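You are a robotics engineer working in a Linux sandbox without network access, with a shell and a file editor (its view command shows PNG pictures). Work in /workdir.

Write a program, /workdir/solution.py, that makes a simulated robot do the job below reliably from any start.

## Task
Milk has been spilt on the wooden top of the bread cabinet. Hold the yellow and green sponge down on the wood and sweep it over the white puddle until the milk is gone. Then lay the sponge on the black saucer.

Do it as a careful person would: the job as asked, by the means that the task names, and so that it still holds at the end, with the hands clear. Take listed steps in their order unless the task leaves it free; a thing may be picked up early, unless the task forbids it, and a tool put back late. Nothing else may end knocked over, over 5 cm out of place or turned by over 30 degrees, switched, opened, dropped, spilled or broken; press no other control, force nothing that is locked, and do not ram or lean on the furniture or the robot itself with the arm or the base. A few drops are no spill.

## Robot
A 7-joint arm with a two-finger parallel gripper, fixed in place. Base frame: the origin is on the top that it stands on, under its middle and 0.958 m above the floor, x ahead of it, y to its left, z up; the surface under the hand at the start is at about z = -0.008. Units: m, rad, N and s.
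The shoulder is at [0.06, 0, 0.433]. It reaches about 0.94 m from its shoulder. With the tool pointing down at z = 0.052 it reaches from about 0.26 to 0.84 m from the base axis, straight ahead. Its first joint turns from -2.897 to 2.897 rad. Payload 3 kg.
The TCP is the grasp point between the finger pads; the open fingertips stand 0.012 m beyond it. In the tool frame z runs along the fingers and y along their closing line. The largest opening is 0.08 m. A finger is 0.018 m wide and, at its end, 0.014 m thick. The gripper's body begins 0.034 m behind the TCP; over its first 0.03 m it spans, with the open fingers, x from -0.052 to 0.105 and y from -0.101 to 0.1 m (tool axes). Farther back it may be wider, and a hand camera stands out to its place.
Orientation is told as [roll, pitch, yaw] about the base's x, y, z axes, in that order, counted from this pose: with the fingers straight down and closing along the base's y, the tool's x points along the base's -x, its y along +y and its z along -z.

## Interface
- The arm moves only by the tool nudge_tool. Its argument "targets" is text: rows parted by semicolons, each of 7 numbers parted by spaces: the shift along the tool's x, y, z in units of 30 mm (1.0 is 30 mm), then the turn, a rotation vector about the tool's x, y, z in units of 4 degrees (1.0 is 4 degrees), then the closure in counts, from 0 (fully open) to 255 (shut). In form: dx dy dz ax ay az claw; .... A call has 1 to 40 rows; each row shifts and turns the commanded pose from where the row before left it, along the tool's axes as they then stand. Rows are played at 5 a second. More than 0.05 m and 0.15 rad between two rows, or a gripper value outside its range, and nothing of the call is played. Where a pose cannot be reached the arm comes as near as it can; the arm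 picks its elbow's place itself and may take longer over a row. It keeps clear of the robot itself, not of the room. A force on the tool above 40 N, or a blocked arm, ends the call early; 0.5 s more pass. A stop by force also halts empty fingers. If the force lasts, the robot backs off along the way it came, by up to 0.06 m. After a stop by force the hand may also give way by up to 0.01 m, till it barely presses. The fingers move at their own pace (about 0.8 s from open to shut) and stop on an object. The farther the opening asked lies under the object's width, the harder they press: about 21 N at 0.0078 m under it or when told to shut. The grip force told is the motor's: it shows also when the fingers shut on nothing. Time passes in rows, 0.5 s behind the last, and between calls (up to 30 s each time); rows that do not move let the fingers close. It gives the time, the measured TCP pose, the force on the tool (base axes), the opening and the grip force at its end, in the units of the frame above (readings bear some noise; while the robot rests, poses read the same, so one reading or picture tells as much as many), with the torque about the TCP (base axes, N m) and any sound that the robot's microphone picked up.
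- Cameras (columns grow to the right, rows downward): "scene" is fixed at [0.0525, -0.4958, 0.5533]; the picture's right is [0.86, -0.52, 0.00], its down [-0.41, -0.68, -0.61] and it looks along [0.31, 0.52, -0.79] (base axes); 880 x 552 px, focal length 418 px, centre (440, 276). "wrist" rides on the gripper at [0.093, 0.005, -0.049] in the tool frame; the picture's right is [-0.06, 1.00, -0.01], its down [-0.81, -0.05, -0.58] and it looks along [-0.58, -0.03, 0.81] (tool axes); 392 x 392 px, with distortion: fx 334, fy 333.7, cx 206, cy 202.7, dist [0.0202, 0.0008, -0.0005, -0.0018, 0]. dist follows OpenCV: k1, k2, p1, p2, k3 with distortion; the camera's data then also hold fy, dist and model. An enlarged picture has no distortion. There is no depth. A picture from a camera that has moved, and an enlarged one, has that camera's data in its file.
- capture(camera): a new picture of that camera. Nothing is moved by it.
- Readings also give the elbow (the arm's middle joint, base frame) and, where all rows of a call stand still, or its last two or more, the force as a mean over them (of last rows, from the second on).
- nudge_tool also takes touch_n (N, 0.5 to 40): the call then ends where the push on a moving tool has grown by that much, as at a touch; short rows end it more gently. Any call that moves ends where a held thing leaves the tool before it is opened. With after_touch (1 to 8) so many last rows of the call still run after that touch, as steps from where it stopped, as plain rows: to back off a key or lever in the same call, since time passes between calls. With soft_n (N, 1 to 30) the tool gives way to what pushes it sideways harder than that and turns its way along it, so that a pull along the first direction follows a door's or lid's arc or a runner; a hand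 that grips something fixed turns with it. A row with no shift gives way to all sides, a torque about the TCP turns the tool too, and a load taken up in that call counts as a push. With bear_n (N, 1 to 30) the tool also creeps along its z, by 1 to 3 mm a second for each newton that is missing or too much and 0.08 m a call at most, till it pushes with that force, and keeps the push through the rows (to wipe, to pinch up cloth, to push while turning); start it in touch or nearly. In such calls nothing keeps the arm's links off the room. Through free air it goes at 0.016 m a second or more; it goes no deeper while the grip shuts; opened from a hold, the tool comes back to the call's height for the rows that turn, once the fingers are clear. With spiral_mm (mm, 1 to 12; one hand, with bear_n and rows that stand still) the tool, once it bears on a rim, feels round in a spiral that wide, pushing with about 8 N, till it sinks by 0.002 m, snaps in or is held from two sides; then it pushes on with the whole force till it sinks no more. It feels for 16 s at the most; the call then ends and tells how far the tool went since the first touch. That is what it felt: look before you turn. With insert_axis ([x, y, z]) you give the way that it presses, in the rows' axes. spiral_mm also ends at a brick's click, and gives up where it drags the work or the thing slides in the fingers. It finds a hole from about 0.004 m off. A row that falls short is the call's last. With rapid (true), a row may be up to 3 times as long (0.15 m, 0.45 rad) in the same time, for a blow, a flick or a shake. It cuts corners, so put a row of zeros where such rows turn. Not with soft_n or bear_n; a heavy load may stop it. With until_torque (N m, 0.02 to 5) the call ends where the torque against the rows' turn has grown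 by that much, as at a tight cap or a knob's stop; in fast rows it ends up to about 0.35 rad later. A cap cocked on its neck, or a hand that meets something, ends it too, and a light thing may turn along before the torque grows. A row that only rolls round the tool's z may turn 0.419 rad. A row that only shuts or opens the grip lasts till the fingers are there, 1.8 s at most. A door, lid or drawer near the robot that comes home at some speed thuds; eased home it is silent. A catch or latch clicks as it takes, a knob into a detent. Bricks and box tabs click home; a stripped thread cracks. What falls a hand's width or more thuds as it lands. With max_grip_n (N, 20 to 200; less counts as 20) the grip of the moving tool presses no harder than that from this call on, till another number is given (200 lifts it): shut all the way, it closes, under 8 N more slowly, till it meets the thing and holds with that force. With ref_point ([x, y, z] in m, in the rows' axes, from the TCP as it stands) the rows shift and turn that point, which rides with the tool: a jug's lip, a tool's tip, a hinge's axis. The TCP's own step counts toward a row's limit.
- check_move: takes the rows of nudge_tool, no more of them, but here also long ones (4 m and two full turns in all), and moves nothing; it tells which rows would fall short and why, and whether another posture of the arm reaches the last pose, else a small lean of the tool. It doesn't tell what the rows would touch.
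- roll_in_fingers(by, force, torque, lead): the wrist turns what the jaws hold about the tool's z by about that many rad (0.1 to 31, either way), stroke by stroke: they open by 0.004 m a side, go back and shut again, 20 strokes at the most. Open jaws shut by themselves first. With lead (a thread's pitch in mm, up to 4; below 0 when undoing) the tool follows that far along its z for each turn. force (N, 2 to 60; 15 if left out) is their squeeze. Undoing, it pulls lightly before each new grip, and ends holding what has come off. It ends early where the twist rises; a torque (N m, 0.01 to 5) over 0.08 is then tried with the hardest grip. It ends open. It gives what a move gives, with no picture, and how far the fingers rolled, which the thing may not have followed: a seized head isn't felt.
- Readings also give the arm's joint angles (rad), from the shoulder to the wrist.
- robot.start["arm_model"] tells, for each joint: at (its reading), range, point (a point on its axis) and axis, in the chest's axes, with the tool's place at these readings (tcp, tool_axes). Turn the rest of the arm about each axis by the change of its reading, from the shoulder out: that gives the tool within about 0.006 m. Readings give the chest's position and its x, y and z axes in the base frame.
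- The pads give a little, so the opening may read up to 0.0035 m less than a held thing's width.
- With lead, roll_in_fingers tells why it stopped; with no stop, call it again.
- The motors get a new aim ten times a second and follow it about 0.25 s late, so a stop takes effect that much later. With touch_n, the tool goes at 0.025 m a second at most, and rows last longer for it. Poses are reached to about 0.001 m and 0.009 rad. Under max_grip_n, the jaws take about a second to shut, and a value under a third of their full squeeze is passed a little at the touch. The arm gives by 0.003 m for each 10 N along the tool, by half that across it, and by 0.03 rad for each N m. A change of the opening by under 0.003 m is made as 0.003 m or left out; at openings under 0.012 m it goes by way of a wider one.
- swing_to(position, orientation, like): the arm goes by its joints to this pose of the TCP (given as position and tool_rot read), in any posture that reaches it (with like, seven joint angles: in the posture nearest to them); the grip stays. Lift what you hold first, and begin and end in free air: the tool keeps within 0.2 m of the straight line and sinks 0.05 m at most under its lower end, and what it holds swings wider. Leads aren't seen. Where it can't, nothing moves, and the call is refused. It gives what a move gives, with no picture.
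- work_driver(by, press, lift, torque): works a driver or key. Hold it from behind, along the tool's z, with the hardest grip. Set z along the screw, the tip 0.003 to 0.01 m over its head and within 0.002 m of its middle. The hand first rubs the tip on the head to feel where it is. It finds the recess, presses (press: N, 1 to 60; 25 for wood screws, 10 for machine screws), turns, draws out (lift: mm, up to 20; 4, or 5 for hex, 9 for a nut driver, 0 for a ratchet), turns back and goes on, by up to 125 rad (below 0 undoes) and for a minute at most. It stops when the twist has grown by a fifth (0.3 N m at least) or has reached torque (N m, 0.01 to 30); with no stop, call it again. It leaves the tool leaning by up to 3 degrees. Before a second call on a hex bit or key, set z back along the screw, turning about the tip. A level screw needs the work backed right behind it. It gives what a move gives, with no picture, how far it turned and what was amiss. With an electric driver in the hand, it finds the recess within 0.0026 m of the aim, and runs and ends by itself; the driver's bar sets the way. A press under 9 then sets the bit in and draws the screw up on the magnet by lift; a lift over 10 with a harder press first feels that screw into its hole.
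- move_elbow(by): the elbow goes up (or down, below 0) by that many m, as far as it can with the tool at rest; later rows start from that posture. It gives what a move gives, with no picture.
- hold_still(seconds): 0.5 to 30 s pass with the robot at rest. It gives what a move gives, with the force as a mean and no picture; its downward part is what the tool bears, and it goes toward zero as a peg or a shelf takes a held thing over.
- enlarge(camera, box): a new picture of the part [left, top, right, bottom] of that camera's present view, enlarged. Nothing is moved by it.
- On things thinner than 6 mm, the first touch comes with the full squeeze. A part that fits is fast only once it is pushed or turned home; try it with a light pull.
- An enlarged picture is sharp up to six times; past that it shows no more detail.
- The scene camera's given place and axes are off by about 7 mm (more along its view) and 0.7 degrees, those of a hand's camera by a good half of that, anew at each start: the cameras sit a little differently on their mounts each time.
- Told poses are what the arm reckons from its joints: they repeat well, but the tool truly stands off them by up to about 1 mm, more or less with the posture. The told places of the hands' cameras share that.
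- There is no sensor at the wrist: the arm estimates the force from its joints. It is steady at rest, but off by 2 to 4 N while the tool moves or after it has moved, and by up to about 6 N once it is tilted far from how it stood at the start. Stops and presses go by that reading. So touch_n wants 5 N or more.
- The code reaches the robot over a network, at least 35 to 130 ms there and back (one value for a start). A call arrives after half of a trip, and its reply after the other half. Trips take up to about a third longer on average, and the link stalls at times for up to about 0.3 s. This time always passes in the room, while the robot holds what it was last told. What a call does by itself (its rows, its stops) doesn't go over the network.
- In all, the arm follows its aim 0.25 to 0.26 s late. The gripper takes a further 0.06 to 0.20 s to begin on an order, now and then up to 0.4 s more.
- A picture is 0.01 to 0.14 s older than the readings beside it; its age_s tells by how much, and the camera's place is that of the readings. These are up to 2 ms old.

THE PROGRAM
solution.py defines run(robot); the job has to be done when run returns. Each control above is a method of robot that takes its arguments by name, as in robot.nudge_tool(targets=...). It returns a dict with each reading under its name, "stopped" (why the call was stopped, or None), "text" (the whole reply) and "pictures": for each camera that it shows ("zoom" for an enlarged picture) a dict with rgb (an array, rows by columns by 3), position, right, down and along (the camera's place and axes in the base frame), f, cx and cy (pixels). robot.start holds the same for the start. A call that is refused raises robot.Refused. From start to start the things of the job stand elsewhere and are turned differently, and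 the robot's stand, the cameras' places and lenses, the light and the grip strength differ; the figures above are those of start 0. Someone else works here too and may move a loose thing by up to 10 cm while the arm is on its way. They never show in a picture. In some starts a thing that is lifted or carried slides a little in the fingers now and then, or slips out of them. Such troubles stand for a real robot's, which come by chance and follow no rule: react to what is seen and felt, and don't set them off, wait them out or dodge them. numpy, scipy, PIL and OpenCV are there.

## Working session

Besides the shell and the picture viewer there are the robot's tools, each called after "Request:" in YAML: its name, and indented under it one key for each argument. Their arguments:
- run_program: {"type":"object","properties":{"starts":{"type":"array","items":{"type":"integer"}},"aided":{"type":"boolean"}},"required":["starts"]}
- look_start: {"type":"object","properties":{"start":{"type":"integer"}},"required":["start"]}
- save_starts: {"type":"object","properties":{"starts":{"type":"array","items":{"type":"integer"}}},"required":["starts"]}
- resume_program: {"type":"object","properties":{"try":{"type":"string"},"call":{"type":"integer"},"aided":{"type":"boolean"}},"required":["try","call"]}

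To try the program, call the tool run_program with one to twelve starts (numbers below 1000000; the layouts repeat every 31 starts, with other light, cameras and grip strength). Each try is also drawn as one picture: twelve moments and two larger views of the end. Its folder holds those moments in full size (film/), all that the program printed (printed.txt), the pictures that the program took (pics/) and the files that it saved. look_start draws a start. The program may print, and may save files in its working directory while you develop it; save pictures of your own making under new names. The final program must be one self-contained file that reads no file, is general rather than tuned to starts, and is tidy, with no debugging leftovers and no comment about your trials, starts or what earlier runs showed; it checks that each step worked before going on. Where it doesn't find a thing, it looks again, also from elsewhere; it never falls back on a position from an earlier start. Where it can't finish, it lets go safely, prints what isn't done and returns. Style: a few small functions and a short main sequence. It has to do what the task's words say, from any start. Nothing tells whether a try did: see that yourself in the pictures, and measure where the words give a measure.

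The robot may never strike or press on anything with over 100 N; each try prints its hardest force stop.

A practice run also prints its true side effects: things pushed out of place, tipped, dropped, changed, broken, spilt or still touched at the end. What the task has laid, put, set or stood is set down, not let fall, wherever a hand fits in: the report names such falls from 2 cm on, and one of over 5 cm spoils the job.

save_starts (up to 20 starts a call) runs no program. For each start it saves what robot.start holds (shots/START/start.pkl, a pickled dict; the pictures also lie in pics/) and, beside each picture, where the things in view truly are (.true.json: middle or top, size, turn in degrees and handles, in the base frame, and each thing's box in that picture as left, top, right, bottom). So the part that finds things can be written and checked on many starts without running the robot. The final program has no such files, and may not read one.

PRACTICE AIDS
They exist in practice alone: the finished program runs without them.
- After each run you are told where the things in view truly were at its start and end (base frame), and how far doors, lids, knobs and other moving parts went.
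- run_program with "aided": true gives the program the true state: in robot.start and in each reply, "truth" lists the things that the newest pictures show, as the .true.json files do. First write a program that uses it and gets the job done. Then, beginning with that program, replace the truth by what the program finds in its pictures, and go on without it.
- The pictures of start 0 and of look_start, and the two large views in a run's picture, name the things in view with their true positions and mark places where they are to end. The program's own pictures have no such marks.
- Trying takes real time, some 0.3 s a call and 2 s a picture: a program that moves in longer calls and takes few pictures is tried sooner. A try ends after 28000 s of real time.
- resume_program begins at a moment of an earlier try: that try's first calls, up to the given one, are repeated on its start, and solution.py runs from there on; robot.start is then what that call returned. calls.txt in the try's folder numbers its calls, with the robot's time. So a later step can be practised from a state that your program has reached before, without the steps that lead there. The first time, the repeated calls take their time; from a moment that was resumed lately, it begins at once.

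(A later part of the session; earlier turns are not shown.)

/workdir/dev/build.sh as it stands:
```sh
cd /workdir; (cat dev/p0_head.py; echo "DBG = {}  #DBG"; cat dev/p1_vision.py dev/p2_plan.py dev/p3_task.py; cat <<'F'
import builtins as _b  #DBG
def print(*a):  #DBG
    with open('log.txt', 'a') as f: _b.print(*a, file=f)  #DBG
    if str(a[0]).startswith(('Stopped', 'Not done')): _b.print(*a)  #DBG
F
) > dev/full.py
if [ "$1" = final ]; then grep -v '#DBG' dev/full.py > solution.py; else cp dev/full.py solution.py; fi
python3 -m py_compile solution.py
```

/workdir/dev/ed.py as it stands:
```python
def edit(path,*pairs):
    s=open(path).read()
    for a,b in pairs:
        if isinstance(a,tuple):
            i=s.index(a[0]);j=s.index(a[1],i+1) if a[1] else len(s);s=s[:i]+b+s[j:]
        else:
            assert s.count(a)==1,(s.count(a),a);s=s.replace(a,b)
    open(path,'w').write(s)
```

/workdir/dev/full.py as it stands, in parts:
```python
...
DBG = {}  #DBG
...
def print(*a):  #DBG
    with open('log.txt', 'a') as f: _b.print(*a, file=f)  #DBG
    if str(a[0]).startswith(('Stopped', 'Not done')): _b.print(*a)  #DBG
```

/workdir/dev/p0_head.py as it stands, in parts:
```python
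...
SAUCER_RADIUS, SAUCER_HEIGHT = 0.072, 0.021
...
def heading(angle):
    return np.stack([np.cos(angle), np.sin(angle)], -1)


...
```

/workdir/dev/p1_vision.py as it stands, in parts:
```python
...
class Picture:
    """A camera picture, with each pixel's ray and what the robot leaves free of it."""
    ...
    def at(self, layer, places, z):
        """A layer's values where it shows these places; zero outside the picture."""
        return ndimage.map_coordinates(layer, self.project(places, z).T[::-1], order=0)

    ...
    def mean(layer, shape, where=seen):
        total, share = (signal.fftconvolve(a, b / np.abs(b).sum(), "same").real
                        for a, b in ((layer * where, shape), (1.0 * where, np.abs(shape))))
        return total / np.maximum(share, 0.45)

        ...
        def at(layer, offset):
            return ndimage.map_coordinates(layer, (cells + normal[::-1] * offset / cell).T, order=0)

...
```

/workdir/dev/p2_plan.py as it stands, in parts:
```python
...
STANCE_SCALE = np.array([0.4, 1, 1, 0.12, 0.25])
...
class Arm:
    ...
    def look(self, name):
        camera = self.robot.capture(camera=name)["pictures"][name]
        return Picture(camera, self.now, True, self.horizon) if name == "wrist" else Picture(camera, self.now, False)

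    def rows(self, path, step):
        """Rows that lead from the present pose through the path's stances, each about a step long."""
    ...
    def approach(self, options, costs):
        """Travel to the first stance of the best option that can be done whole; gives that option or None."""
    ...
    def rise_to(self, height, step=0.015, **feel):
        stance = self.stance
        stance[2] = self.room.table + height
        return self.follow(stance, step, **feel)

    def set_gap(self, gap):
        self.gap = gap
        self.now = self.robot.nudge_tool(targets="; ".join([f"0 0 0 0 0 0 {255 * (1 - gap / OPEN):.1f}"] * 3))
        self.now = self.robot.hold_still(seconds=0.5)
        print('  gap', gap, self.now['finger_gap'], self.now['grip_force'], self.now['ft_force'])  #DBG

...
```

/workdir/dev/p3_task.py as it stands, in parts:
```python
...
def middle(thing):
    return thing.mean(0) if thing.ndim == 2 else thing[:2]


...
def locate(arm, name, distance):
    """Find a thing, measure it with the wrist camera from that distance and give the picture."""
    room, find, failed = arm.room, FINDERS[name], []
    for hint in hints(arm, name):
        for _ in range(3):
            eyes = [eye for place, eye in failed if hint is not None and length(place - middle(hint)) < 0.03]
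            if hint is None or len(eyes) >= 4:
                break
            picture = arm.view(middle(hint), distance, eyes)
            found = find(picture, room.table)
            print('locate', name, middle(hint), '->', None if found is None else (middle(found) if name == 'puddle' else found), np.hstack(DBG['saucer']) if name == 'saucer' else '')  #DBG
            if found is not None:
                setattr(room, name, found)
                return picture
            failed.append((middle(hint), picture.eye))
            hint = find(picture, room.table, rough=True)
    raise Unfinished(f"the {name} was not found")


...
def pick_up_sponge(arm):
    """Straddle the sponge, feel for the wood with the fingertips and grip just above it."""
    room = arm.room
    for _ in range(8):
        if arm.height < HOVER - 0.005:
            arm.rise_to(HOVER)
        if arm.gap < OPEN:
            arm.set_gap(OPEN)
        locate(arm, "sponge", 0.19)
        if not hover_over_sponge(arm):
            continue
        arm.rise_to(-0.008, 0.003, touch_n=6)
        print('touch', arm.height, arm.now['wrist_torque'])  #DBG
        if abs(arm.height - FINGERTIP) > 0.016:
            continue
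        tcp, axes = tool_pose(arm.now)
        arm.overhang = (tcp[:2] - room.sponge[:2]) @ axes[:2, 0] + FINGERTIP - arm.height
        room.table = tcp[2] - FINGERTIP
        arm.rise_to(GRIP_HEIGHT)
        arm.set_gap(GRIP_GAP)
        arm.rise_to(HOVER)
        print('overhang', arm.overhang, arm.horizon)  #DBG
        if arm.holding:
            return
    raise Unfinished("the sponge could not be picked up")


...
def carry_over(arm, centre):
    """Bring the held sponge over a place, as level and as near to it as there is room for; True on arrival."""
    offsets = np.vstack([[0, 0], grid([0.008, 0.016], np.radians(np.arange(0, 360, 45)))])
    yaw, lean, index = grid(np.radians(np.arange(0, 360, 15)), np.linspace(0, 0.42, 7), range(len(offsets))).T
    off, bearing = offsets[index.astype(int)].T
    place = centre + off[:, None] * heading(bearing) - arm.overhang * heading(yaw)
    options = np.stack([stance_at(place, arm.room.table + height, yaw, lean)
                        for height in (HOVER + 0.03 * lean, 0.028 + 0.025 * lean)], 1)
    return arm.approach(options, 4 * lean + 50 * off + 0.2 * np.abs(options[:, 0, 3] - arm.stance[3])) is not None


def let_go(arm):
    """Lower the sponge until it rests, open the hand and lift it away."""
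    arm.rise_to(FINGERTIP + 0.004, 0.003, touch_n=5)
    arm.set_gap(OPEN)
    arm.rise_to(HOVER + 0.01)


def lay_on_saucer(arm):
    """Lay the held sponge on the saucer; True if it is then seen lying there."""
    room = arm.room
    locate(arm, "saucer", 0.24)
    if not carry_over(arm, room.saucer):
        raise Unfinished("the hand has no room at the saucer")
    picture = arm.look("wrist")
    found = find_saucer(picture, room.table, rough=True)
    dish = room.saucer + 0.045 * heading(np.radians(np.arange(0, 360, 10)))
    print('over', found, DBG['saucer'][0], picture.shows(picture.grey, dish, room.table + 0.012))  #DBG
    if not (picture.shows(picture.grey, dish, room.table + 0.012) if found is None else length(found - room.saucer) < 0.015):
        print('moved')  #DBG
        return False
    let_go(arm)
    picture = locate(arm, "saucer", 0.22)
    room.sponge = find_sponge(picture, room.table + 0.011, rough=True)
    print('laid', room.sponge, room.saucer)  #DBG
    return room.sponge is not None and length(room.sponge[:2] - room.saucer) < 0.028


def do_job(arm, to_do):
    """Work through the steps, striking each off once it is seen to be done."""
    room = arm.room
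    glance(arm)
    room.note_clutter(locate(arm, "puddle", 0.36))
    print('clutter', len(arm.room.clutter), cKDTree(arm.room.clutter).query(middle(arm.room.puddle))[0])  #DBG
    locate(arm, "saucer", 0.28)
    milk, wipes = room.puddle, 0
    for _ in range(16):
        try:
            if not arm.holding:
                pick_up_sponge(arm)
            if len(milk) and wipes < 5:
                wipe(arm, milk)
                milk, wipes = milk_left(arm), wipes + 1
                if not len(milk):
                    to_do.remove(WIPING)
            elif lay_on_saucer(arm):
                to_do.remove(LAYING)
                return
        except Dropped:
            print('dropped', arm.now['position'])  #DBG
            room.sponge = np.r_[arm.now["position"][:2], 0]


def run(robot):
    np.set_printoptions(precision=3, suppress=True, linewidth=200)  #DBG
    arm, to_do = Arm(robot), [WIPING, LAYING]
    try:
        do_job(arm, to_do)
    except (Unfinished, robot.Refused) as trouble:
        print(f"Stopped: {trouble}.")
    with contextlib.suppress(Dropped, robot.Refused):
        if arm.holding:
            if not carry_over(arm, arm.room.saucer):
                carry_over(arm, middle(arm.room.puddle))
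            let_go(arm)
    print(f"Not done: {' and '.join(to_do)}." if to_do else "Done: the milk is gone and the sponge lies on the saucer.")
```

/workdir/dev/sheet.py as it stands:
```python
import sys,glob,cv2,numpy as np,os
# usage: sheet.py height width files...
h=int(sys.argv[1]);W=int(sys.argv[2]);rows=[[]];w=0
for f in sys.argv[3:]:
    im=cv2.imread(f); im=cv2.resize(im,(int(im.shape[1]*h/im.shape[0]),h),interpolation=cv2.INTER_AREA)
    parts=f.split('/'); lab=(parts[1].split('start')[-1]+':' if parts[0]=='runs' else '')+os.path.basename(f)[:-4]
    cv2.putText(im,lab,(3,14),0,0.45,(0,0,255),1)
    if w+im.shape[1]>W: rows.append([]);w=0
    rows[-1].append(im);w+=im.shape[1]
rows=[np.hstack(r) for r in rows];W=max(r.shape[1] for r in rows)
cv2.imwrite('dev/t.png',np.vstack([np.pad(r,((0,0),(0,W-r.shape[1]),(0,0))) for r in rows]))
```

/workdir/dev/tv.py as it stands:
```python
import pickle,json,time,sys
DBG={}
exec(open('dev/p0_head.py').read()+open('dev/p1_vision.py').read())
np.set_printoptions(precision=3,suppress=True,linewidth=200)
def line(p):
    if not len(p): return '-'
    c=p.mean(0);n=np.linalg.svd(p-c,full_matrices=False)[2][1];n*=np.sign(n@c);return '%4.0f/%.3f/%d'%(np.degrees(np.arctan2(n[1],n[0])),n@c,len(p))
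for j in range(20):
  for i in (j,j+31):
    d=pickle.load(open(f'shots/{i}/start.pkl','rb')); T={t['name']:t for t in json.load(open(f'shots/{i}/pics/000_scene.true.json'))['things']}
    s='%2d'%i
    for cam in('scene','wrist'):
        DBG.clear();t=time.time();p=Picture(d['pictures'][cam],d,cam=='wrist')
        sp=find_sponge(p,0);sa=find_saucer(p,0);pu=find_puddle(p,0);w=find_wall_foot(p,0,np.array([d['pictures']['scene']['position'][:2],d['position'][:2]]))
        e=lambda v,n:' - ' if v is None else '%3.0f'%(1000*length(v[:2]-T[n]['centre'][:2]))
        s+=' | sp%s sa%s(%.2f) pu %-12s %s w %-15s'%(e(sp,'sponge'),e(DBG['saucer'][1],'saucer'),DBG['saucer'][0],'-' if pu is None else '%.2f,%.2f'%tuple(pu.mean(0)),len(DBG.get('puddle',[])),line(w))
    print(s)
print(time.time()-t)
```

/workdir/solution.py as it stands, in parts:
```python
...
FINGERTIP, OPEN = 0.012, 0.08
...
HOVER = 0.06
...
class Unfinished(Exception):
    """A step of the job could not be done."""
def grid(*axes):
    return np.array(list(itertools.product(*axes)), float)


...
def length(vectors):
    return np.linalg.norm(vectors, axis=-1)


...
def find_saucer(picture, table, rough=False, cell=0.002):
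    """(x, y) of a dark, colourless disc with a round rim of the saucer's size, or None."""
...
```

```bash
cd /workdir && python3 dev/sum.py 010; for s in 5 7 9 10 11 13 15; do echo == $s; grep -E '^(over|locate saucer|laid|moved)' runs/010_start$s/log.txt | head -8; done; ls runs/010_start7/pics | head -60
```

```text
5 pu sa(0.87) sp h! T8 o10 W(l0. f0.052 c1.) d0 sa(0.88) MOVED sa(0.90) MOVED sa(0.89) MOVED sa(0.87) MOVED sa(0.88) sa(0.91)
7 pu sa(0.70) sp h h T10 o8 W(l0. f0.052 c0.068) d0 sa(0.81) MOVED sa(0.79) MOVED sa(0.81) MOVED sa(0.80) MOVED sa(0.79) MOVED sa(0.82) MOVED sa(0.80) MOVED sa(0.82) MOVED sa(0.80) MOVED sa(0.81) MOVED sa(0.82) MOVED sa(0.78) MOVED sa(0.78) MOVED sa(0.77) MOVED sa(0.78) MOVED
9 pu sa(0.92) sp h h T12 o5 W(l0. f0.052 c1.) d0 sa(0.87) MOVED sa(0.88) MOVED sa(0.91) MOVED sa(0.89) MOVED sa(0.89) MOVED sa(0.90) MOVED sa(0.88) MOVED sa(0.91) MOVED sa(0.89) MOVED sa(0.89) MOVED sa(0.87) MOVED sa(0.85) MOVED sa(0.88) MOVED sa(0.88) MOVED sa(0.88) MOVED
10 pu sa(0.78) sp h T13 o-3 W(l0. f0.052 c0.068) d0 sa(0.56) MOVED sa(0.73) MOVED sa(0.73) MOVED sa(0.74) MOVED sa(0.72) MOVED sa(0.72) MOVED sa(0.69) MOVED sa(0.64) MOVED sa(0.78) MOVED sa(0.57) MOVED sa(0.69) MOVED sa(0.76) MOVED sa(0.61) MOVED sa(0.75) MOVED sa(0.66) MOVED
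11 pu! pu sa(0.86) sp h T12 o7 W(l0. f0.052 c0.066) d0 sa(0.85) MOVED sa(0.81) MOVED sa(0.82) MOVED sa(0.81) MOVED sa(0.84) MOVED sa(0.83) MOVED sa(0.84) MOVED sa(0.84) MOVED sa(0.83) MOVED sa(0.84) MOVED sa(0.84) MOVED sa(0.85) MOVED sa(0.84) MOVED sa(0.84) MOVED sa(0.84) MOVED
13 pu sa(0.87) sp h T6 o11 W(l0. f0.052 c0.068) d0 sa(0.80) MOVED sa(0.82) MOVED sa(0.84) MOVED sa(0.90) MOVED sa(0.87) MOVED sa(0.88) MOVED sa(0.86) MOVED sa(0.89) MOVED sa(0.87) sa(0.86)
14 pu! pu sa(0.61) sp h h T5 o11 W(l0. f0.052 c0.068) d0 sa(0.74) MOVED sa(0.74) sa(0.72)
15 pu sa(0.91) sp h T7 o14 W(l0. f0.052 c1.) d0 sa(0.89) MOVED sa(0.88) MOVED sa(0.89) MOVED sa(0.89) MOVED sa(0.91) MOVED sa(0.89) MOVED sa(0.89) MOVED sa(0.89) MOVED sa(0.90) MOVED sa(0.91) MOVED sa(0.89) MOVED sa(0.90) MOVED sa(0.90) MOVED sa(0.90) MOVED sa(0.91) MOVED
17 pu sa!(0.42) sa(0.53) sp NOAP DRAG sp h h h sp h h! T6 o12 W(l0. f0.052 c0.068) d0 sa(0.52) sa(0.61)
18 pu sa(0.84) sp h h T6 o12 W(l0. f0.052 c0.068) d0 sa(0.80) MOVED sa(0.80) sa(0.90)
19 pu sa(0.69) sp h T17 o-0 W(l0. f0.052 c0.068) d0 sa(0.53) sa(0.49)
33 pu sa(0.71) sp h h T5 o11 W(l0.05 f0.008 c0.068) d519 d0 sa(0.67) sa(0.71)
== 5
locate saucer [0.23 0.51] -> [0.22  0.486] [0.873 0.22  0.486 0.902 0.984 0.791]
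overhang 0.009514289234102965 0.1009547658509461
locate saucer [0.22  0.486] -> [0.224 0.486] [0.879 0.224 0.486 0.898 0.989 0.806]
over None 0.06098146521856741 False
moved
locate saucer [0.224 0.486] -> [0.224 0.488] [0.898 0.224 0.488 0.922 0.987 0.818]
over None 0.060581999290087646 False
moved
== 7
locate saucer [0.5   0.308] -> [0.492 0.346] [0.701 0.492 0.346 0.764 0.958 0.596]
overhang 0.0075995442768879585 -0.006857608070930959
locate saucer [0.492 0.346] -> [0.498 0.342] [0.812 0.498 0.342 0.85  0.977 0.983]
over None 0.027055236582010853 False
moved
locate saucer [0.498 0.342] -> [0.496 0.342] [0.787 0.496 0.342 0.833 0.972 0.825]
over None 0.02589750123944369 False
moved
== 9
locate saucer [ 0.632 -0.14 ] -> [ 0.636 -0.13 ] [ 0.916  0.636 -0.13   0.916  1.     1.   ]
overhang 0.004978390908741706 -0.09044042645433184
locate saucer [ 0.636 -0.13 ] -> [ 0.632 -0.128] [ 0.874  0.632 -0.128  0.892  0.99   0.791]
over None 0.0006208009233464247 False
moved
locate saucer [ 0.632 -0.128] -> [ 0.632 -0.13 ] [ 0.881  0.632 -0.13   0.901  0.989  0.765]
over None 0.001734991620087452 False
moved
== 10
locate saucer [0.338 0.21 ] -> [0.328 0.208] [0.781 0.328 0.208 0.795 0.991 1.   ]
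overhang -0.0026064619999211 -0.09653163520217214
locate saucer [0.328 0.208] -> [0.334 0.21 ] [0.564 0.334 0.21  0.792 0.844 0.888]
over None 0.00745700865433392 False
moved
locate saucer [0.334 0.21 ] -> [0.332 0.206] [0.726 0.332 0.206 0.779 0.965 0.899]
over None 0.005657879608286666 False
moved
== 11
locate saucer [0.474 0.334] -> [0.482 0.316] [0.857 0.482 0.316 0.857 1.    0.893]
overhang 0.006563630807927141 -0.019253276430763723
locate saucer [0.482 0.316] -> [0.484 0.318] [0.847 0.484 0.318 0.867 0.988 0.979]
over None 0.035659021634906134 False
moved
locate saucer [0.484 0.318] -> [0.484 0.316] [0.806 0.484 0.316 0.867 0.964 0.993]
over None 0.035989866878703015 False
moved
== 13
locate saucer [0.328 0.206] -> [0.33  0.212] [0.874 0.33  0.212 0.875 0.999 1.   ]
overhang 0.011272539363186205 0.026450044287191738
locate saucer [0.33  0.212] -> [0.328 0.218] [0.803 0.328 0.218 0.831 0.983 1.   ]
over None 0.02548205978649509 False
moved
locate saucer [0.328 0.218] -> [0.33  0.218] [0.825 0.33  0.218 0.844 0.989 0.988]
over None 0.031026498593946624 False
moved
== 15
locate saucer [0.42  0.348] -> [0.426 0.352] [0.906 0.426 0.352 0.921 0.992 0.829]
overhang 0.013601879598076346 0.04684590709785365
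locate saucer [0.426 0.352] -> [0.428 0.352] [0.885 0.428 0.352 0.885 1.    0.945]
over None 0.040503842197607505 False
moved
locate saucer [0.428 0.352] -> [0.428 0.352] [0.882 0.428 0.352 0.882 1.    0.949]
over None 0.03973208287146544 False
moved
000_scene.json
000_scene.png
000_wrist.json
000_wrist.png
003_wrist.json
003_wrist.png
007_wrist.json
007_wrist.png
010_wrist.json
010_wrist.png
015_wrist.json
015_wrist.png
020_wrist.json
020_wrist.png
045_wrist.json
045_wrist.png
048_wrist.json
048_wrist.png
052_wrist.json
052_wrist.png
055_wrist.json
055_wrist.png
059_wrist.json
059_wrist.png
062_wrist.json
062_wrist.png
066_wrist.json
066_wrist.png
069_wrist.json
069_wrist.png
073_wrist.json
073_wrist.png
076_wrist.json
076_wrist.png
079_wrist.json
079_wrist.png
083_wrist.json
083_wrist.png
086_wrist.json
086_wrist.png
090_wrist.json
090_wrist.png
093_wrist.json
093_wrist.png
097_wrist.json
097_wrist.png
100_wrist.json
100_wrist.png
104_wrist.json
104_wrist.png
107_wrist.json
107_wrist.png
111_wrist.json
111_wrist.png
114_wrist.json
114_wrist.png
117_wrist.json
117_wrist.png
121_wrist.json
121_wrist.png
```

```bash
cd /workdir && F=""; for s in 7 9 10 11 15; do F="$F $(ls runs/010_start$s/pics/*wrist.png | tail -2)"; done; for s in 5 13 14 17 18 19 33; do F="$F $(ls runs/010_start$s/pics/*wrist.png | tail -2|head -1)"; done; python3 dev/sheet.py 280 1700 $F
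```

```text
(no output)
```

View /workdir/dev/t.png

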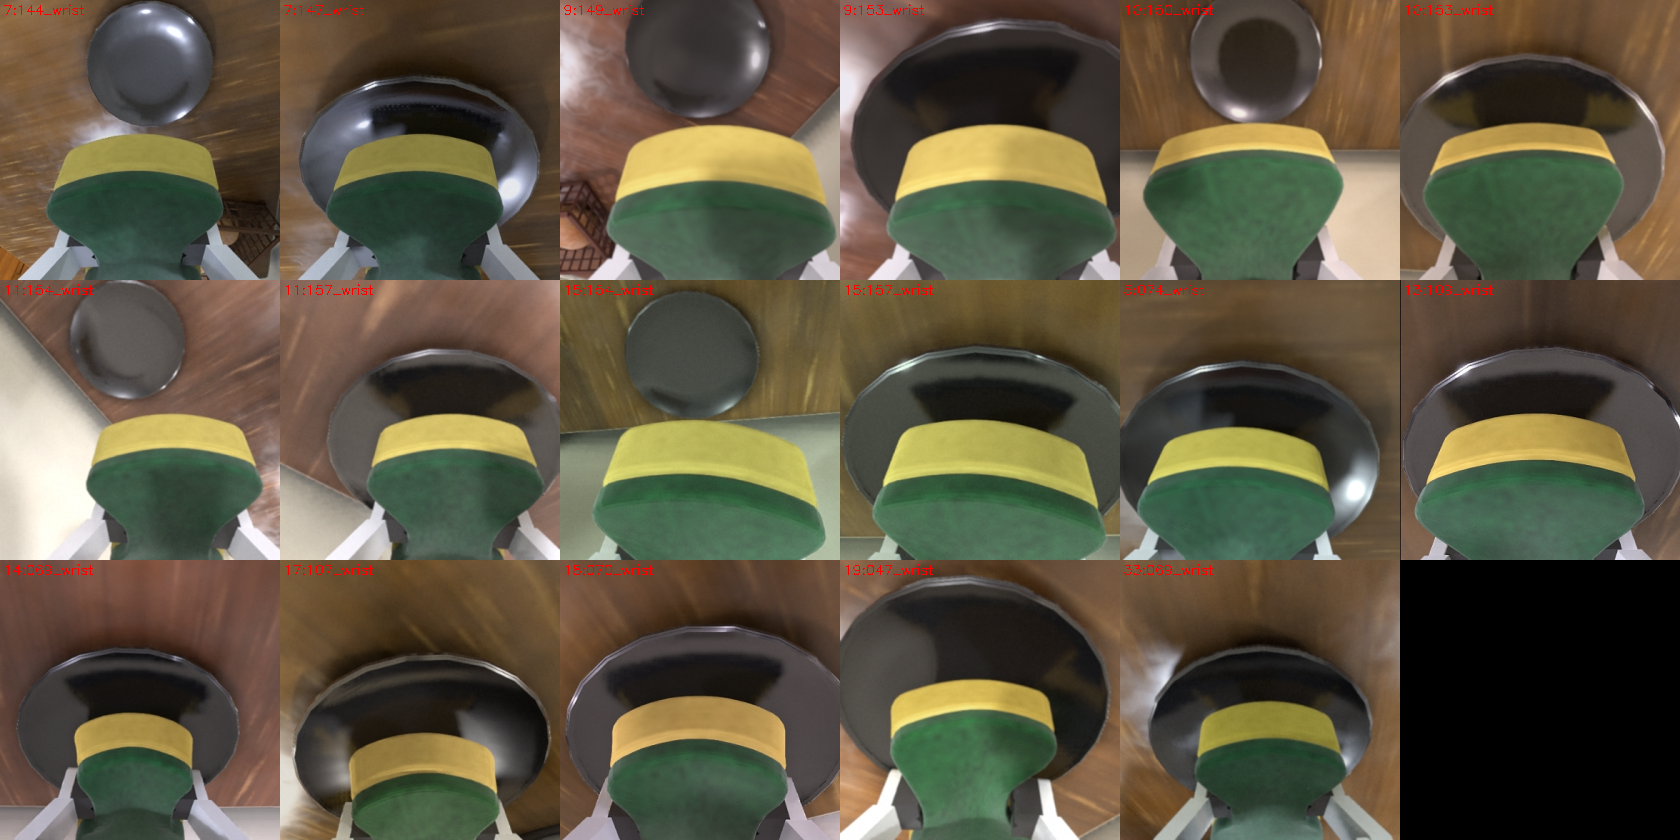

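```bash
cd /workdir && cat dev/tv3.py | head -50; cat runs/010_start7/pics/147_wrist.json; head -30 runs/010_start7/calls.txt | cut -c1-200
```

```text
exec(open('dev/tv.py').read().split('for j in')[0])
ims=[]
for j in range(20):
  s='%2d'%j
  for i in (j,j+31):
    d=pickle.load(open(f'shots/{i}/start.pkl','rb'))
    for cam in('scene','wrist'):
        p=Picture(d['pictures'][cam],d,cam=='wrist');w=find_wall_foot(p,0,np.array([d['pictures']['scene']['position'][:2],d['position'][:2]]));pu=find_puddle(p,0)
        s+=' |%-15s%-11s'%(line(w),'-' if pu is None else '%.2f,%.2f'%tuple(pu.mean(0)))
        if (i,cam) in[(39,'wrist'),(12,'wrist'),(14,'wrist'),(18,'wrist'),(13,'wrist'),(8,'scene'),(12,'scene'),(17,'scene')]:
            im=d['pictures'][cam]['rgb'][:,:,::-1].copy();c=find_clutter(p,0);c=c[length(c)<1];u=p.project(c,.015).round().astype(int);im[u[:,1],u[:,0]]=(255,255,0)
            cv2.imwrite(f'/tmp/{cam}{i}.png',im);ims.append(f'/tmp/{cam}{i}.png')
        if i==4 and cam=='scene':
            r=p.rays[int(75/.7),int(346/.7)];print('shelf back corner',p.eye+r*(0.485-p.eye[1])/r[1]);z=(p.eye+r*(0.485-p.eye[1])/r[1])[2];print(p.on_plane(z)[int(98/.7),int(384/.7)])
  print(s)
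import os;os.system('python3 dev/sheet.py 280 1400 '+' '.join(sorted(ims)))
{"position": [0.3976, 0.3516, 0.1043], "right": [0.0314, 0.9995, 0.0031], "down": [0.806, -0.0272, 0.5914], "along": [0.5912, -0.0161, -0.8064], "f": 303.5, "cx": 207.8, "cy": 195.5, "fy": 303.1, "dist": [-0.0109, -0.0089, -0.0006, -0.0005, 0], "model": "radial", "age_s": 0.047}1 0.8 s check_move
2 3.0 s nudge_tool
3 3.1 s capture
4 3.4 s check_move
5 5.3 s nudge_tool
6 5.4 s capture
7 5.9 s check_move
8 8.5 s nudge_tool
9 8.6 s capture
10 9.1 s check_move
11 10.7 s swing_to
12 13.6 s nudge_tool
13 13.7 s capture
14 14.2 s check_move
15 15.5 s swing_to
16 16.7 s nudge_tool
17 16.9 s capture
18 21.4 s nudge_tool
19 22.2 s nudge_tool
20 24.0 s nudge_tool
21 25.1 s hold_still
22 26.4 s nudge_tool
23 27.0 s check_move
24 29.4 s nudge_tool
25 30.4 s nudge_tool
26 32.6 s nudge_tool
27 36.7 s nudge_tool
28 40.9 s nudge_tool
29 45.3 s nudge_tool
30 49.6 s nudge_tool
```

```bash
cd /workdir && cat > dev/th.py <<'E'
import glob,json,re,cv2,numpy as np,sys
exec(open('dev/p0_head.py').read());DBG={};exec(open('dev/p1_vision.py').read())
fake={'position':[0,-1,1],'tool_rot':[0,0,0],'joint angles':[0]*7,'elbow':[0,0,1],'finger_gap':0.03}
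def rim_share(picture, table, centre):
    spokes = heading(np.radians(np.arange(0, 360, 4)))
    inner, outer = (centre + (SAUCER_RADIUS + step) * spokes for step in (-0.014, 0.014))
    z = table + SAUCER_HEIGHT
    seen = picture.at(picture.free, inner, z) & picture.at(picture.free, outer, z)
    step = picture.at(picture.warmth, outer, z) - picture.at(picture.warmth, inner, z)
    return seen.sum(), (step[seen] > 0.3*picture.wood_warmth).mean() if seen.any() else -1
for d in sorted(glob.glob('runs/010_*')):
    L=open(d+'/log.txt').read()
    hor=float(re.findall(r'overhang \S+ (\S+)',L)[-1])
    sau=[np.array(m.split(),float) for m in re.findall(r'locate saucer \[[^\]]*\] -> \[([^\]]*)\]',L)][1:]
    zs=re.findall(r'touch (\S+)',L); table=float(zs[-1])-0.012
    out=[];k=0
    files=sorted(glob.glob(d+'/pics/*wrist.json'))
    for f in files:
        c=json.load(open(f))
        if c['position'][2]<0.135 and k<len(sau) and np.linalg.norm(np.array(c['position'][:2])-sau[k])<0.13 and int(f.split('/')[-1][:3])>40:
            c['rgb']=cv2.imread(f[:-4]+'png')[:,:,::-1].copy()
            p=Picture(c,fake,True,hor)
            n,s=rim_share(p,table,sau[k])
            sh=[rim_share(p,table,sau[k]+0.035*heading(a)) for a in np.radians(np.arange(0,360,30))]
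            out.append('%d:%.2f/%.2f'%(n,s,max(x[1] for x in sh if x[0]>=5)));k+=1
            if k>=5:break
    print(d,out)
E
python3 dev/th.py
```

```text
runs/010_start10 ['10:0.50/0.83', '12:0.58/0.86', '14:0.36/0.88', '10:0.20/0.75', '9:0.44/0.75']
runs/010_start11 ['19:0.95/1.00', '20:0.95/1.00', '19:0.95/1.00', '19:0.95/1.00', '20:0.75/0.80']
runs/010_start13 ['19:0.63/0.71', '19:0.95/0.89', '20:0.95/0.89', '18:0.94/0.80', '18:0.94/0.82']
runs/010_start14 ['22:1.00/0.85', '23:1.00/0.71']
runs/010_start15 ['19:1.00/0.82', '18:1.00/0.82', '18:1.00/0.82', '19:1.00/0.82', '19:1.00/0.91']
runs/010_start17 ['16:1.00/0.87']
runs/010_start18 ['18:1.00/0.90', '17:1.00/0.90']
runs/010_start19 ['2:1.00/1.00']
runs/010_start33 ['24:0.96/0.82']
runs/010_start5 ['22:1.00/1.00', '20:0.95/0.92', '21:1.00/0.91', '21:1.00/0.85', '21:1.00/0.85']
runs/010_start7 ['20:1.00/0.80', '21:1.00/0.92', '21:1.00/0.92', '21:1.00/0.92', '20:0.95/0.86']
runs/010_start9 ['4:0.75/0.67', '4:1.00/0.83', '4:1.00/0.83', '4:1.00/0.83', '3:1.00/0.83']
```

```bash
cd /workdir && python3 - <<'E'
import sys;sys.path.insert(0,'dev')
from ed import edit
edit('dev/p3_task.py',
("for height in (HOVER + 0.03 * lean, 0.028 + 0.025 * lean)], 1)","for height in (2 * HOVER, HOVER, 0.028 + 0.025 * lean)], 1)"),
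("""    arm.rise_to(FINGERTIP + 0.004, 0.003, touch_n=5)
    arm.set_gap(OPEN)""","""    arm.rise_to(HOVER)
    if not arm.holding:
        raise Dropped
    arm.rise_to(FINGERTIP + 0.004, 0.003, touch_n=5)
    arm.set_gap(OPEN)"""),
(("""    locate(arm, "saucer", 0.24)""","""    let_go(arm)
    picture = locate"""),"""    for _ in range(3):
        locate(arm, "saucer", 0.24)
        if not carry_over(arm, room.saucer):
            raise Unfinished("the hand has no room at the saucer")
        below = find_saucer(arm.look("wrist"), room.table, rough=True)
        print('over', below, DBG['saucer'][0])  #DBG
        if below is not None and length(below - room.saucer) < 0.015:
            break
        print('moved')  #DBG
"""),
('''def do_job(arm, to_do):''','''def withdraw(arm):
    """Set down what is still held, and lift the hand well clear of the things."""
    room = arm.room
    with contextlib.suppress(Dropped):
        if arm.holding:
            if not carry_over(arm, room.saucer):
                carry_over(arm, middle(room.puddle))
            let_go(arm)
    shifts = grid([0, -0.2, 0.2], [0, -0.05, 0.05, 0.1], [0, -0.04], [0], [0])
    options = arm.stance + [0, 0, 0.2 - arm.height, 0, 0] + shifts
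    arm.approach(options[:, None], length(shifts * STANCE_SCALE))


def do_job(arm, to_do):'''),
(("    with contextlib.suppress(Dropped, robot.Refused):","""    print(f"Not done"""),"""    with contextlib.suppress(robot.Refused):
        withdraw(arm)
"""))
edit('dev/p2_plan.py',
("""        camera = self.robot.capture(camera=name)["pictures"][name]
""","""        camera = self.robot.capture(camera=name)["pictures"][name]
        import json; open('looks.txt', 'a').write(json.dumps([name, list(map(float, camera['position'])), {k: self.now[k] for k in ('position', 'tool_rot', 'joint angles', 'elbow', 'finger_gap')}, float(self.horizon), float(self.room.table)], default=list) + '\\n')  #DBG
"""))
E
sh dev/build.sh; tail -75 solution.py
```

```text
    arm.set_gap(OPEN)
    arm.rise_to(HOVER + 0.01)


def lay_on_saucer(arm):
    """Lay the held sponge on the saucer; True if it is then seen lying there."""
    room = arm.room
    for _ in range(3):
        locate(arm, "saucer", 0.24)
        if not carry_over(arm, room.saucer):
            raise Unfinished("the hand has no room at the saucer")
        below = find_saucer(arm.look("wrist"), room.table, rough=True)
        print('over', below, DBG['saucer'][0])  #DBG
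        if below is not None and length(below - room.saucer) < 0.015:
            break
        print('moved')  #DBG
    let_go(arm)
    picture = locate(arm, "saucer", 0.22)
    room.sponge = find_sponge(picture, room.table + 0.011, rough=True)
    print('laid', room.sponge, room.saucer)  #DBG
    return room.sponge is not None and length(room.sponge[:2] - room.saucer) < 0.028


def withdraw(arm):
    """Set down what is still held, and lift the hand well clear of the things."""
    room = arm.room
    with contextlib.suppress(Dropped):
        if arm.holding:
            if not carry_over(arm, room.saucer):
                carry_over(arm, middle(room.puddle))
            let_go(arm)
    shifts = grid([0, -0.2, 0.2], [0, -0.05, 0.05, 0.1], [0, -0.04], [0], [0])
    options = arm.stance + [0, 0, 0.2 - arm.height, 0, 0] + shifts
    arm.approach(options[:, None], length(shifts * STANCE_SCALE))


def do_job(arm, to_do):
    """Work through the steps, striking each off once it is seen to be done."""
    room = arm.room
    glance(arm)
    room.note_clutter(locate(arm, "puddle", 0.36))
    print('clutter', len(arm.room.clutter), cKDTree(arm.room.clutter).query(middle(arm.room.puddle))[0])  #DBG
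    locate(arm, "saucer", 0.28)
    milk, wipes = room.puddle, 0
    for _ in range(16):
        try:
            if not arm.holding:
                pick_up_sponge(arm)
            if len(milk) and wipes < 5:
                wipe(arm, milk)
                milk, wipes = milk_left(arm), wipes + 1
                if not len(milk):
                    to_do.remove(WIPING)
            elif lay_on_saucer(arm):
                to_do.remove(LAYING)
                return
        except Dropped:
            print('dropped', arm.now['position'])  #DBG
            room.sponge = np.r_[arm.now["position"][:2], 0]


def run(robot):
    np.set_printoptions(precision=3, suppress=True, linewidth=200)  #DBG
    arm, to_do = Arm(robot), [WIPING, LAYING]
    try:
        do_job(arm, to_do)
    except (Unfinished, robot.Refused) as trouble:
        print(f"Stopped: {trouble}.")
    with contextlib.suppress(robot.Refused):
        withdraw(arm)
    print(f"Not done: {' and '.join(to_do)}." if to_do else "Done: the milk is gone and the sponge lies on the saucer.")
import builtins as _b  #DBG
def print(*a):  #DBG
    with open('log.txt', 'a') as f: _b.print(*a, file=f)  #DBG
    if str(a[0]).startswith(('Stopped', 'Not done')): _b.print(*a)  #DBG
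```

Request:
run_program:
  starts: [4,31,32,34,35,36,37,38,39,40,41,42]

```text
start 4: the program ran to its end; ended at 79 s after 51 calls; force stops 0; side effects: none; picture: runs/011_start4/film.png
truly, at the start (base frame, m): sponge middle [0.333, -0.013, 0.009]; saucer middle [0.322, 0.281, 0.004], turned -64.0 degrees
truly, at the end (base frame, m): sponge middle [0.318, 0.28, 0.02]; saucer middle [0.322, 0.281, 0.004], turned -64.0 degrees
truly, parts that move: utensil drawer slides from 0 (shut) to 340 (open) mm: 0 at the start, 0 to 0 on the way, 0 at the end; order pad drawer slides from 0 (shut) to 340 (open) mm: 0 at the start, 0 to 0 on the way, 0 at the end

start 31: the program ran to its end; ended at 102 s after 65 calls; force stops 0; side effects: none; picture: runs/011_start31/film.png
truly, at the start (base frame, m): sponge middle [0.051, -0.249, 0.008]; saucer middle [0.265, -0.03, 0.003], turned -98.0 degrees; roll basket middle [0.28, -0.873, 0.027], turned -110.0 degrees
truly, at the end (base frame, m): sponge middle [0.267, -0.022, 0.019]; saucer middle [0.271, -0.024, 0.003], turned -96.0 degrees

start 32: the program ran to its end; ended at 142 s after 80 calls; force stops 0; side effects: none; picture: runs/011_start32/film.png
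truly, at the start (base frame, m): sponge middle [0.231, 0.205, 0.006]; saucer middle [0.361, 0.172, 0.001], turned 168.0 degrees
truly, at the end (base frame, m): sponge middle [0.367, 0.159, 0.018]; saucer middle [0.361, 0.166, 0.001], turned 169.0 degrees

start 34: the program ran to its end; ended at 118 s after 95 calls; force stops 0; side effects: none; picture: runs/011_start34/film.png
truly, at the start (base frame, m): sponge middle [0.261, 0.113, 0.012]; saucer middle [0.213, 0.273, 0.006], turned 150.0 degrees
truly, at the end (base frame, m): sponge middle [0.215, 0.274, 0.023]; saucer middle [0.213, 0.273, 0.006], turned 150.0 degrees

start 35: the program ran to its end; ended at 82 s after 56 calls; force stops 0; side effects: none; picture: runs/011_start35/film.png
truly, at the start (base frame, m): sponge middle [0.333, -0.013, 0.009]; saucer middle [0.322, 0.281, 0.004], turned -64.0 degrees
truly, at the end (base frame, m): sponge middle [0.319, 0.277, 0.02]; saucer middle [0.322, 0.281, 0.004], turned -64.0 degrees
truly, parts that move: utensil drawer slides from 0 (shut) to 340 (open) mm: 0 at the start, 0 to 0 on the way, 0 at the end; order pad drawer slides from 0 (shut) to 340 (open) mm: 0 at the start, 0 to 0 on the way, 0 at the end

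start 36: the program ran to its end; ended at 130 s after 107 calls; force stops 0; side effects: none; picture: runs/011_start36/film.png
truly, at the start (base frame, m): sponge middle [0.299, 0.112, 0.011]; saucer middle [0.225, 0.492, 0.005], turned 152.0 degrees
truly, at the end (base frame, m): sponge middle [0.222, 0.497, 0.022]; saucer middle [0.225, 0.492, 0.005], turned 152.0 degrees

start 37: the program ran to its end; ended at 78 s after 55 calls; force stops 0; side effects: none; picture: runs/011_start37/film.png
truly, at the start (base frame, m): sponge middle [0.255, -0.147, 0.011]; saucer middle [0.468, -0.13, 0.006], turned -161.0 degrees
truly, at the end (base frame, m): sponge middle [0.469, -0.129, 0.023]; saucer middle [0.468, -0.13, 0.006], turned -161.0 degrees

start 38: the program ran to its end; ended at 71 s after 50 calls; force stops 0; side effects: none; picture: runs/011_start38/film.png
truly, at the start (base frame, m): sponge middle [0.308, 0.024, 0.013]; saucer middle [0.502, 0.344, 0.008], turned -63.0 degrees
truly, at the end (base frame, m): sponge middle [0.502, 0.345, 0.025]; saucer middle [0.502, 0.344, 0.008], turned -63.0 degrees; bread roll middle [0.827, 0.427, 0.025]
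truly, parts that move: utensil drawer slides from 0 (shut) to 340 (open) mm: 52.3 at the start, 52.3 to 52.3 on the way, 52.3 at the end; order pad drawer slides from 0 (shut) to 340 (open) mm: 0 at the start, 0 to 0 on the way, 0 at the end

start 39: the program ran to its end; ended at 179 s after 143 calls; force stops 0; side effects: sponge on the floor; sponge was dropped, not set down; picture: runs/011_start39/film.png
truly, at the start (base frame, m): sponge middle [0.28, 0.054, 0.007]; saucer middle [0.145, 0.316, 0.002], turned 131.0 degrees; bread roll middle [0.631, 0.194, 0.019]; roll basket middle [0.687, 0.174, 0.026], turned -20.0 degrees; bread roll middle [0.739, 0.155, 0.019]
truly, at the end (base frame, m): saucer middle [0.145, 0.316, 0.002], turned 131.0 degrees
truly, parts that move: utensil drawer slides from 0 (shut) to 340 (open) mm: 0 at the start, 0 to 0 on the way, 0 at the end; order pad drawer slides from 0 (shut) to 340 (open) mm: 0 at the start, 0 to 0 on the way, 0 at the end
Stopped: the sponge was not found.
Not done: wiping up the milk and laying the sponge on the saucer.

start 40: the program ran to its end; ended at 87 s after 55 calls; force stops 1, the hardest at 40 N; side effects: none; picture: runs/011_start40/film.png
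truly, at the start (base frame, m): sponge middle [0.224, -0.213, 0.016]; saucer middle [0.637, -0.128, 0.01], turned -34.0 degrees
truly, at the end (base frame, m): sponge middle [0.635, -0.126, 0.027]; saucer middle [0.637, -0.128, 0.01], turned -34.0 degrees; bread roll middle [0.883, -0.415, 0.027]
truly, parts that move: utensil drawer slides from 0 (shut) to 340 (open) mm: 49.9 at the start, 49.9 to 49.9 on the way, 49.9 at the end

start 41: the program ran to its end; ended at 92 s after 76 calls; force stops 0; side effects: none; picture: runs/011_start41/film.png
truly, at the start (base frame, m): sponge middle [0.261, -0.133, 0.015]; saucer middle [0.334, 0.21, 0.01], turned -3.0 degrees
truly, at the end (base frame, m): sponge middle [0.338, 0.216, 0.027]; saucer middle [0.334, 0.21, 0.01], turned -3.0 degrees
truly, parts that move: order pad drawer slides from 0 (shut) to 340 (open) mm: 0 at the start, 0 to 0 on the way, 0 at the end

start 42: the program ran to its end; ended at 88 s after 55 calls; force stops 0; side effects: none; picture: runs/011_start42/film.png
truly, at the start (base frame, m): sponge middle [0.201, 0.348, 0.016]; saucer middle [0.486, 0.319, 0.011], turned -32.0 degrees
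truly, at the end (base frame, m): sponge middle [0.486, 0.315, 0.027]; saucer middle [0.486, 0.319, 0.011], turned -32.0 degrees
truly, parts that move: utensil drawer slides from 0 (shut) to 340 (open) mm: 0 at the start, 0 to 0 on the way, 0 at the end; order pad drawer slides from 0 (shut) to 340 (open) mm: 0 at the start, 0 to 0 on the way, 0 at the end
```

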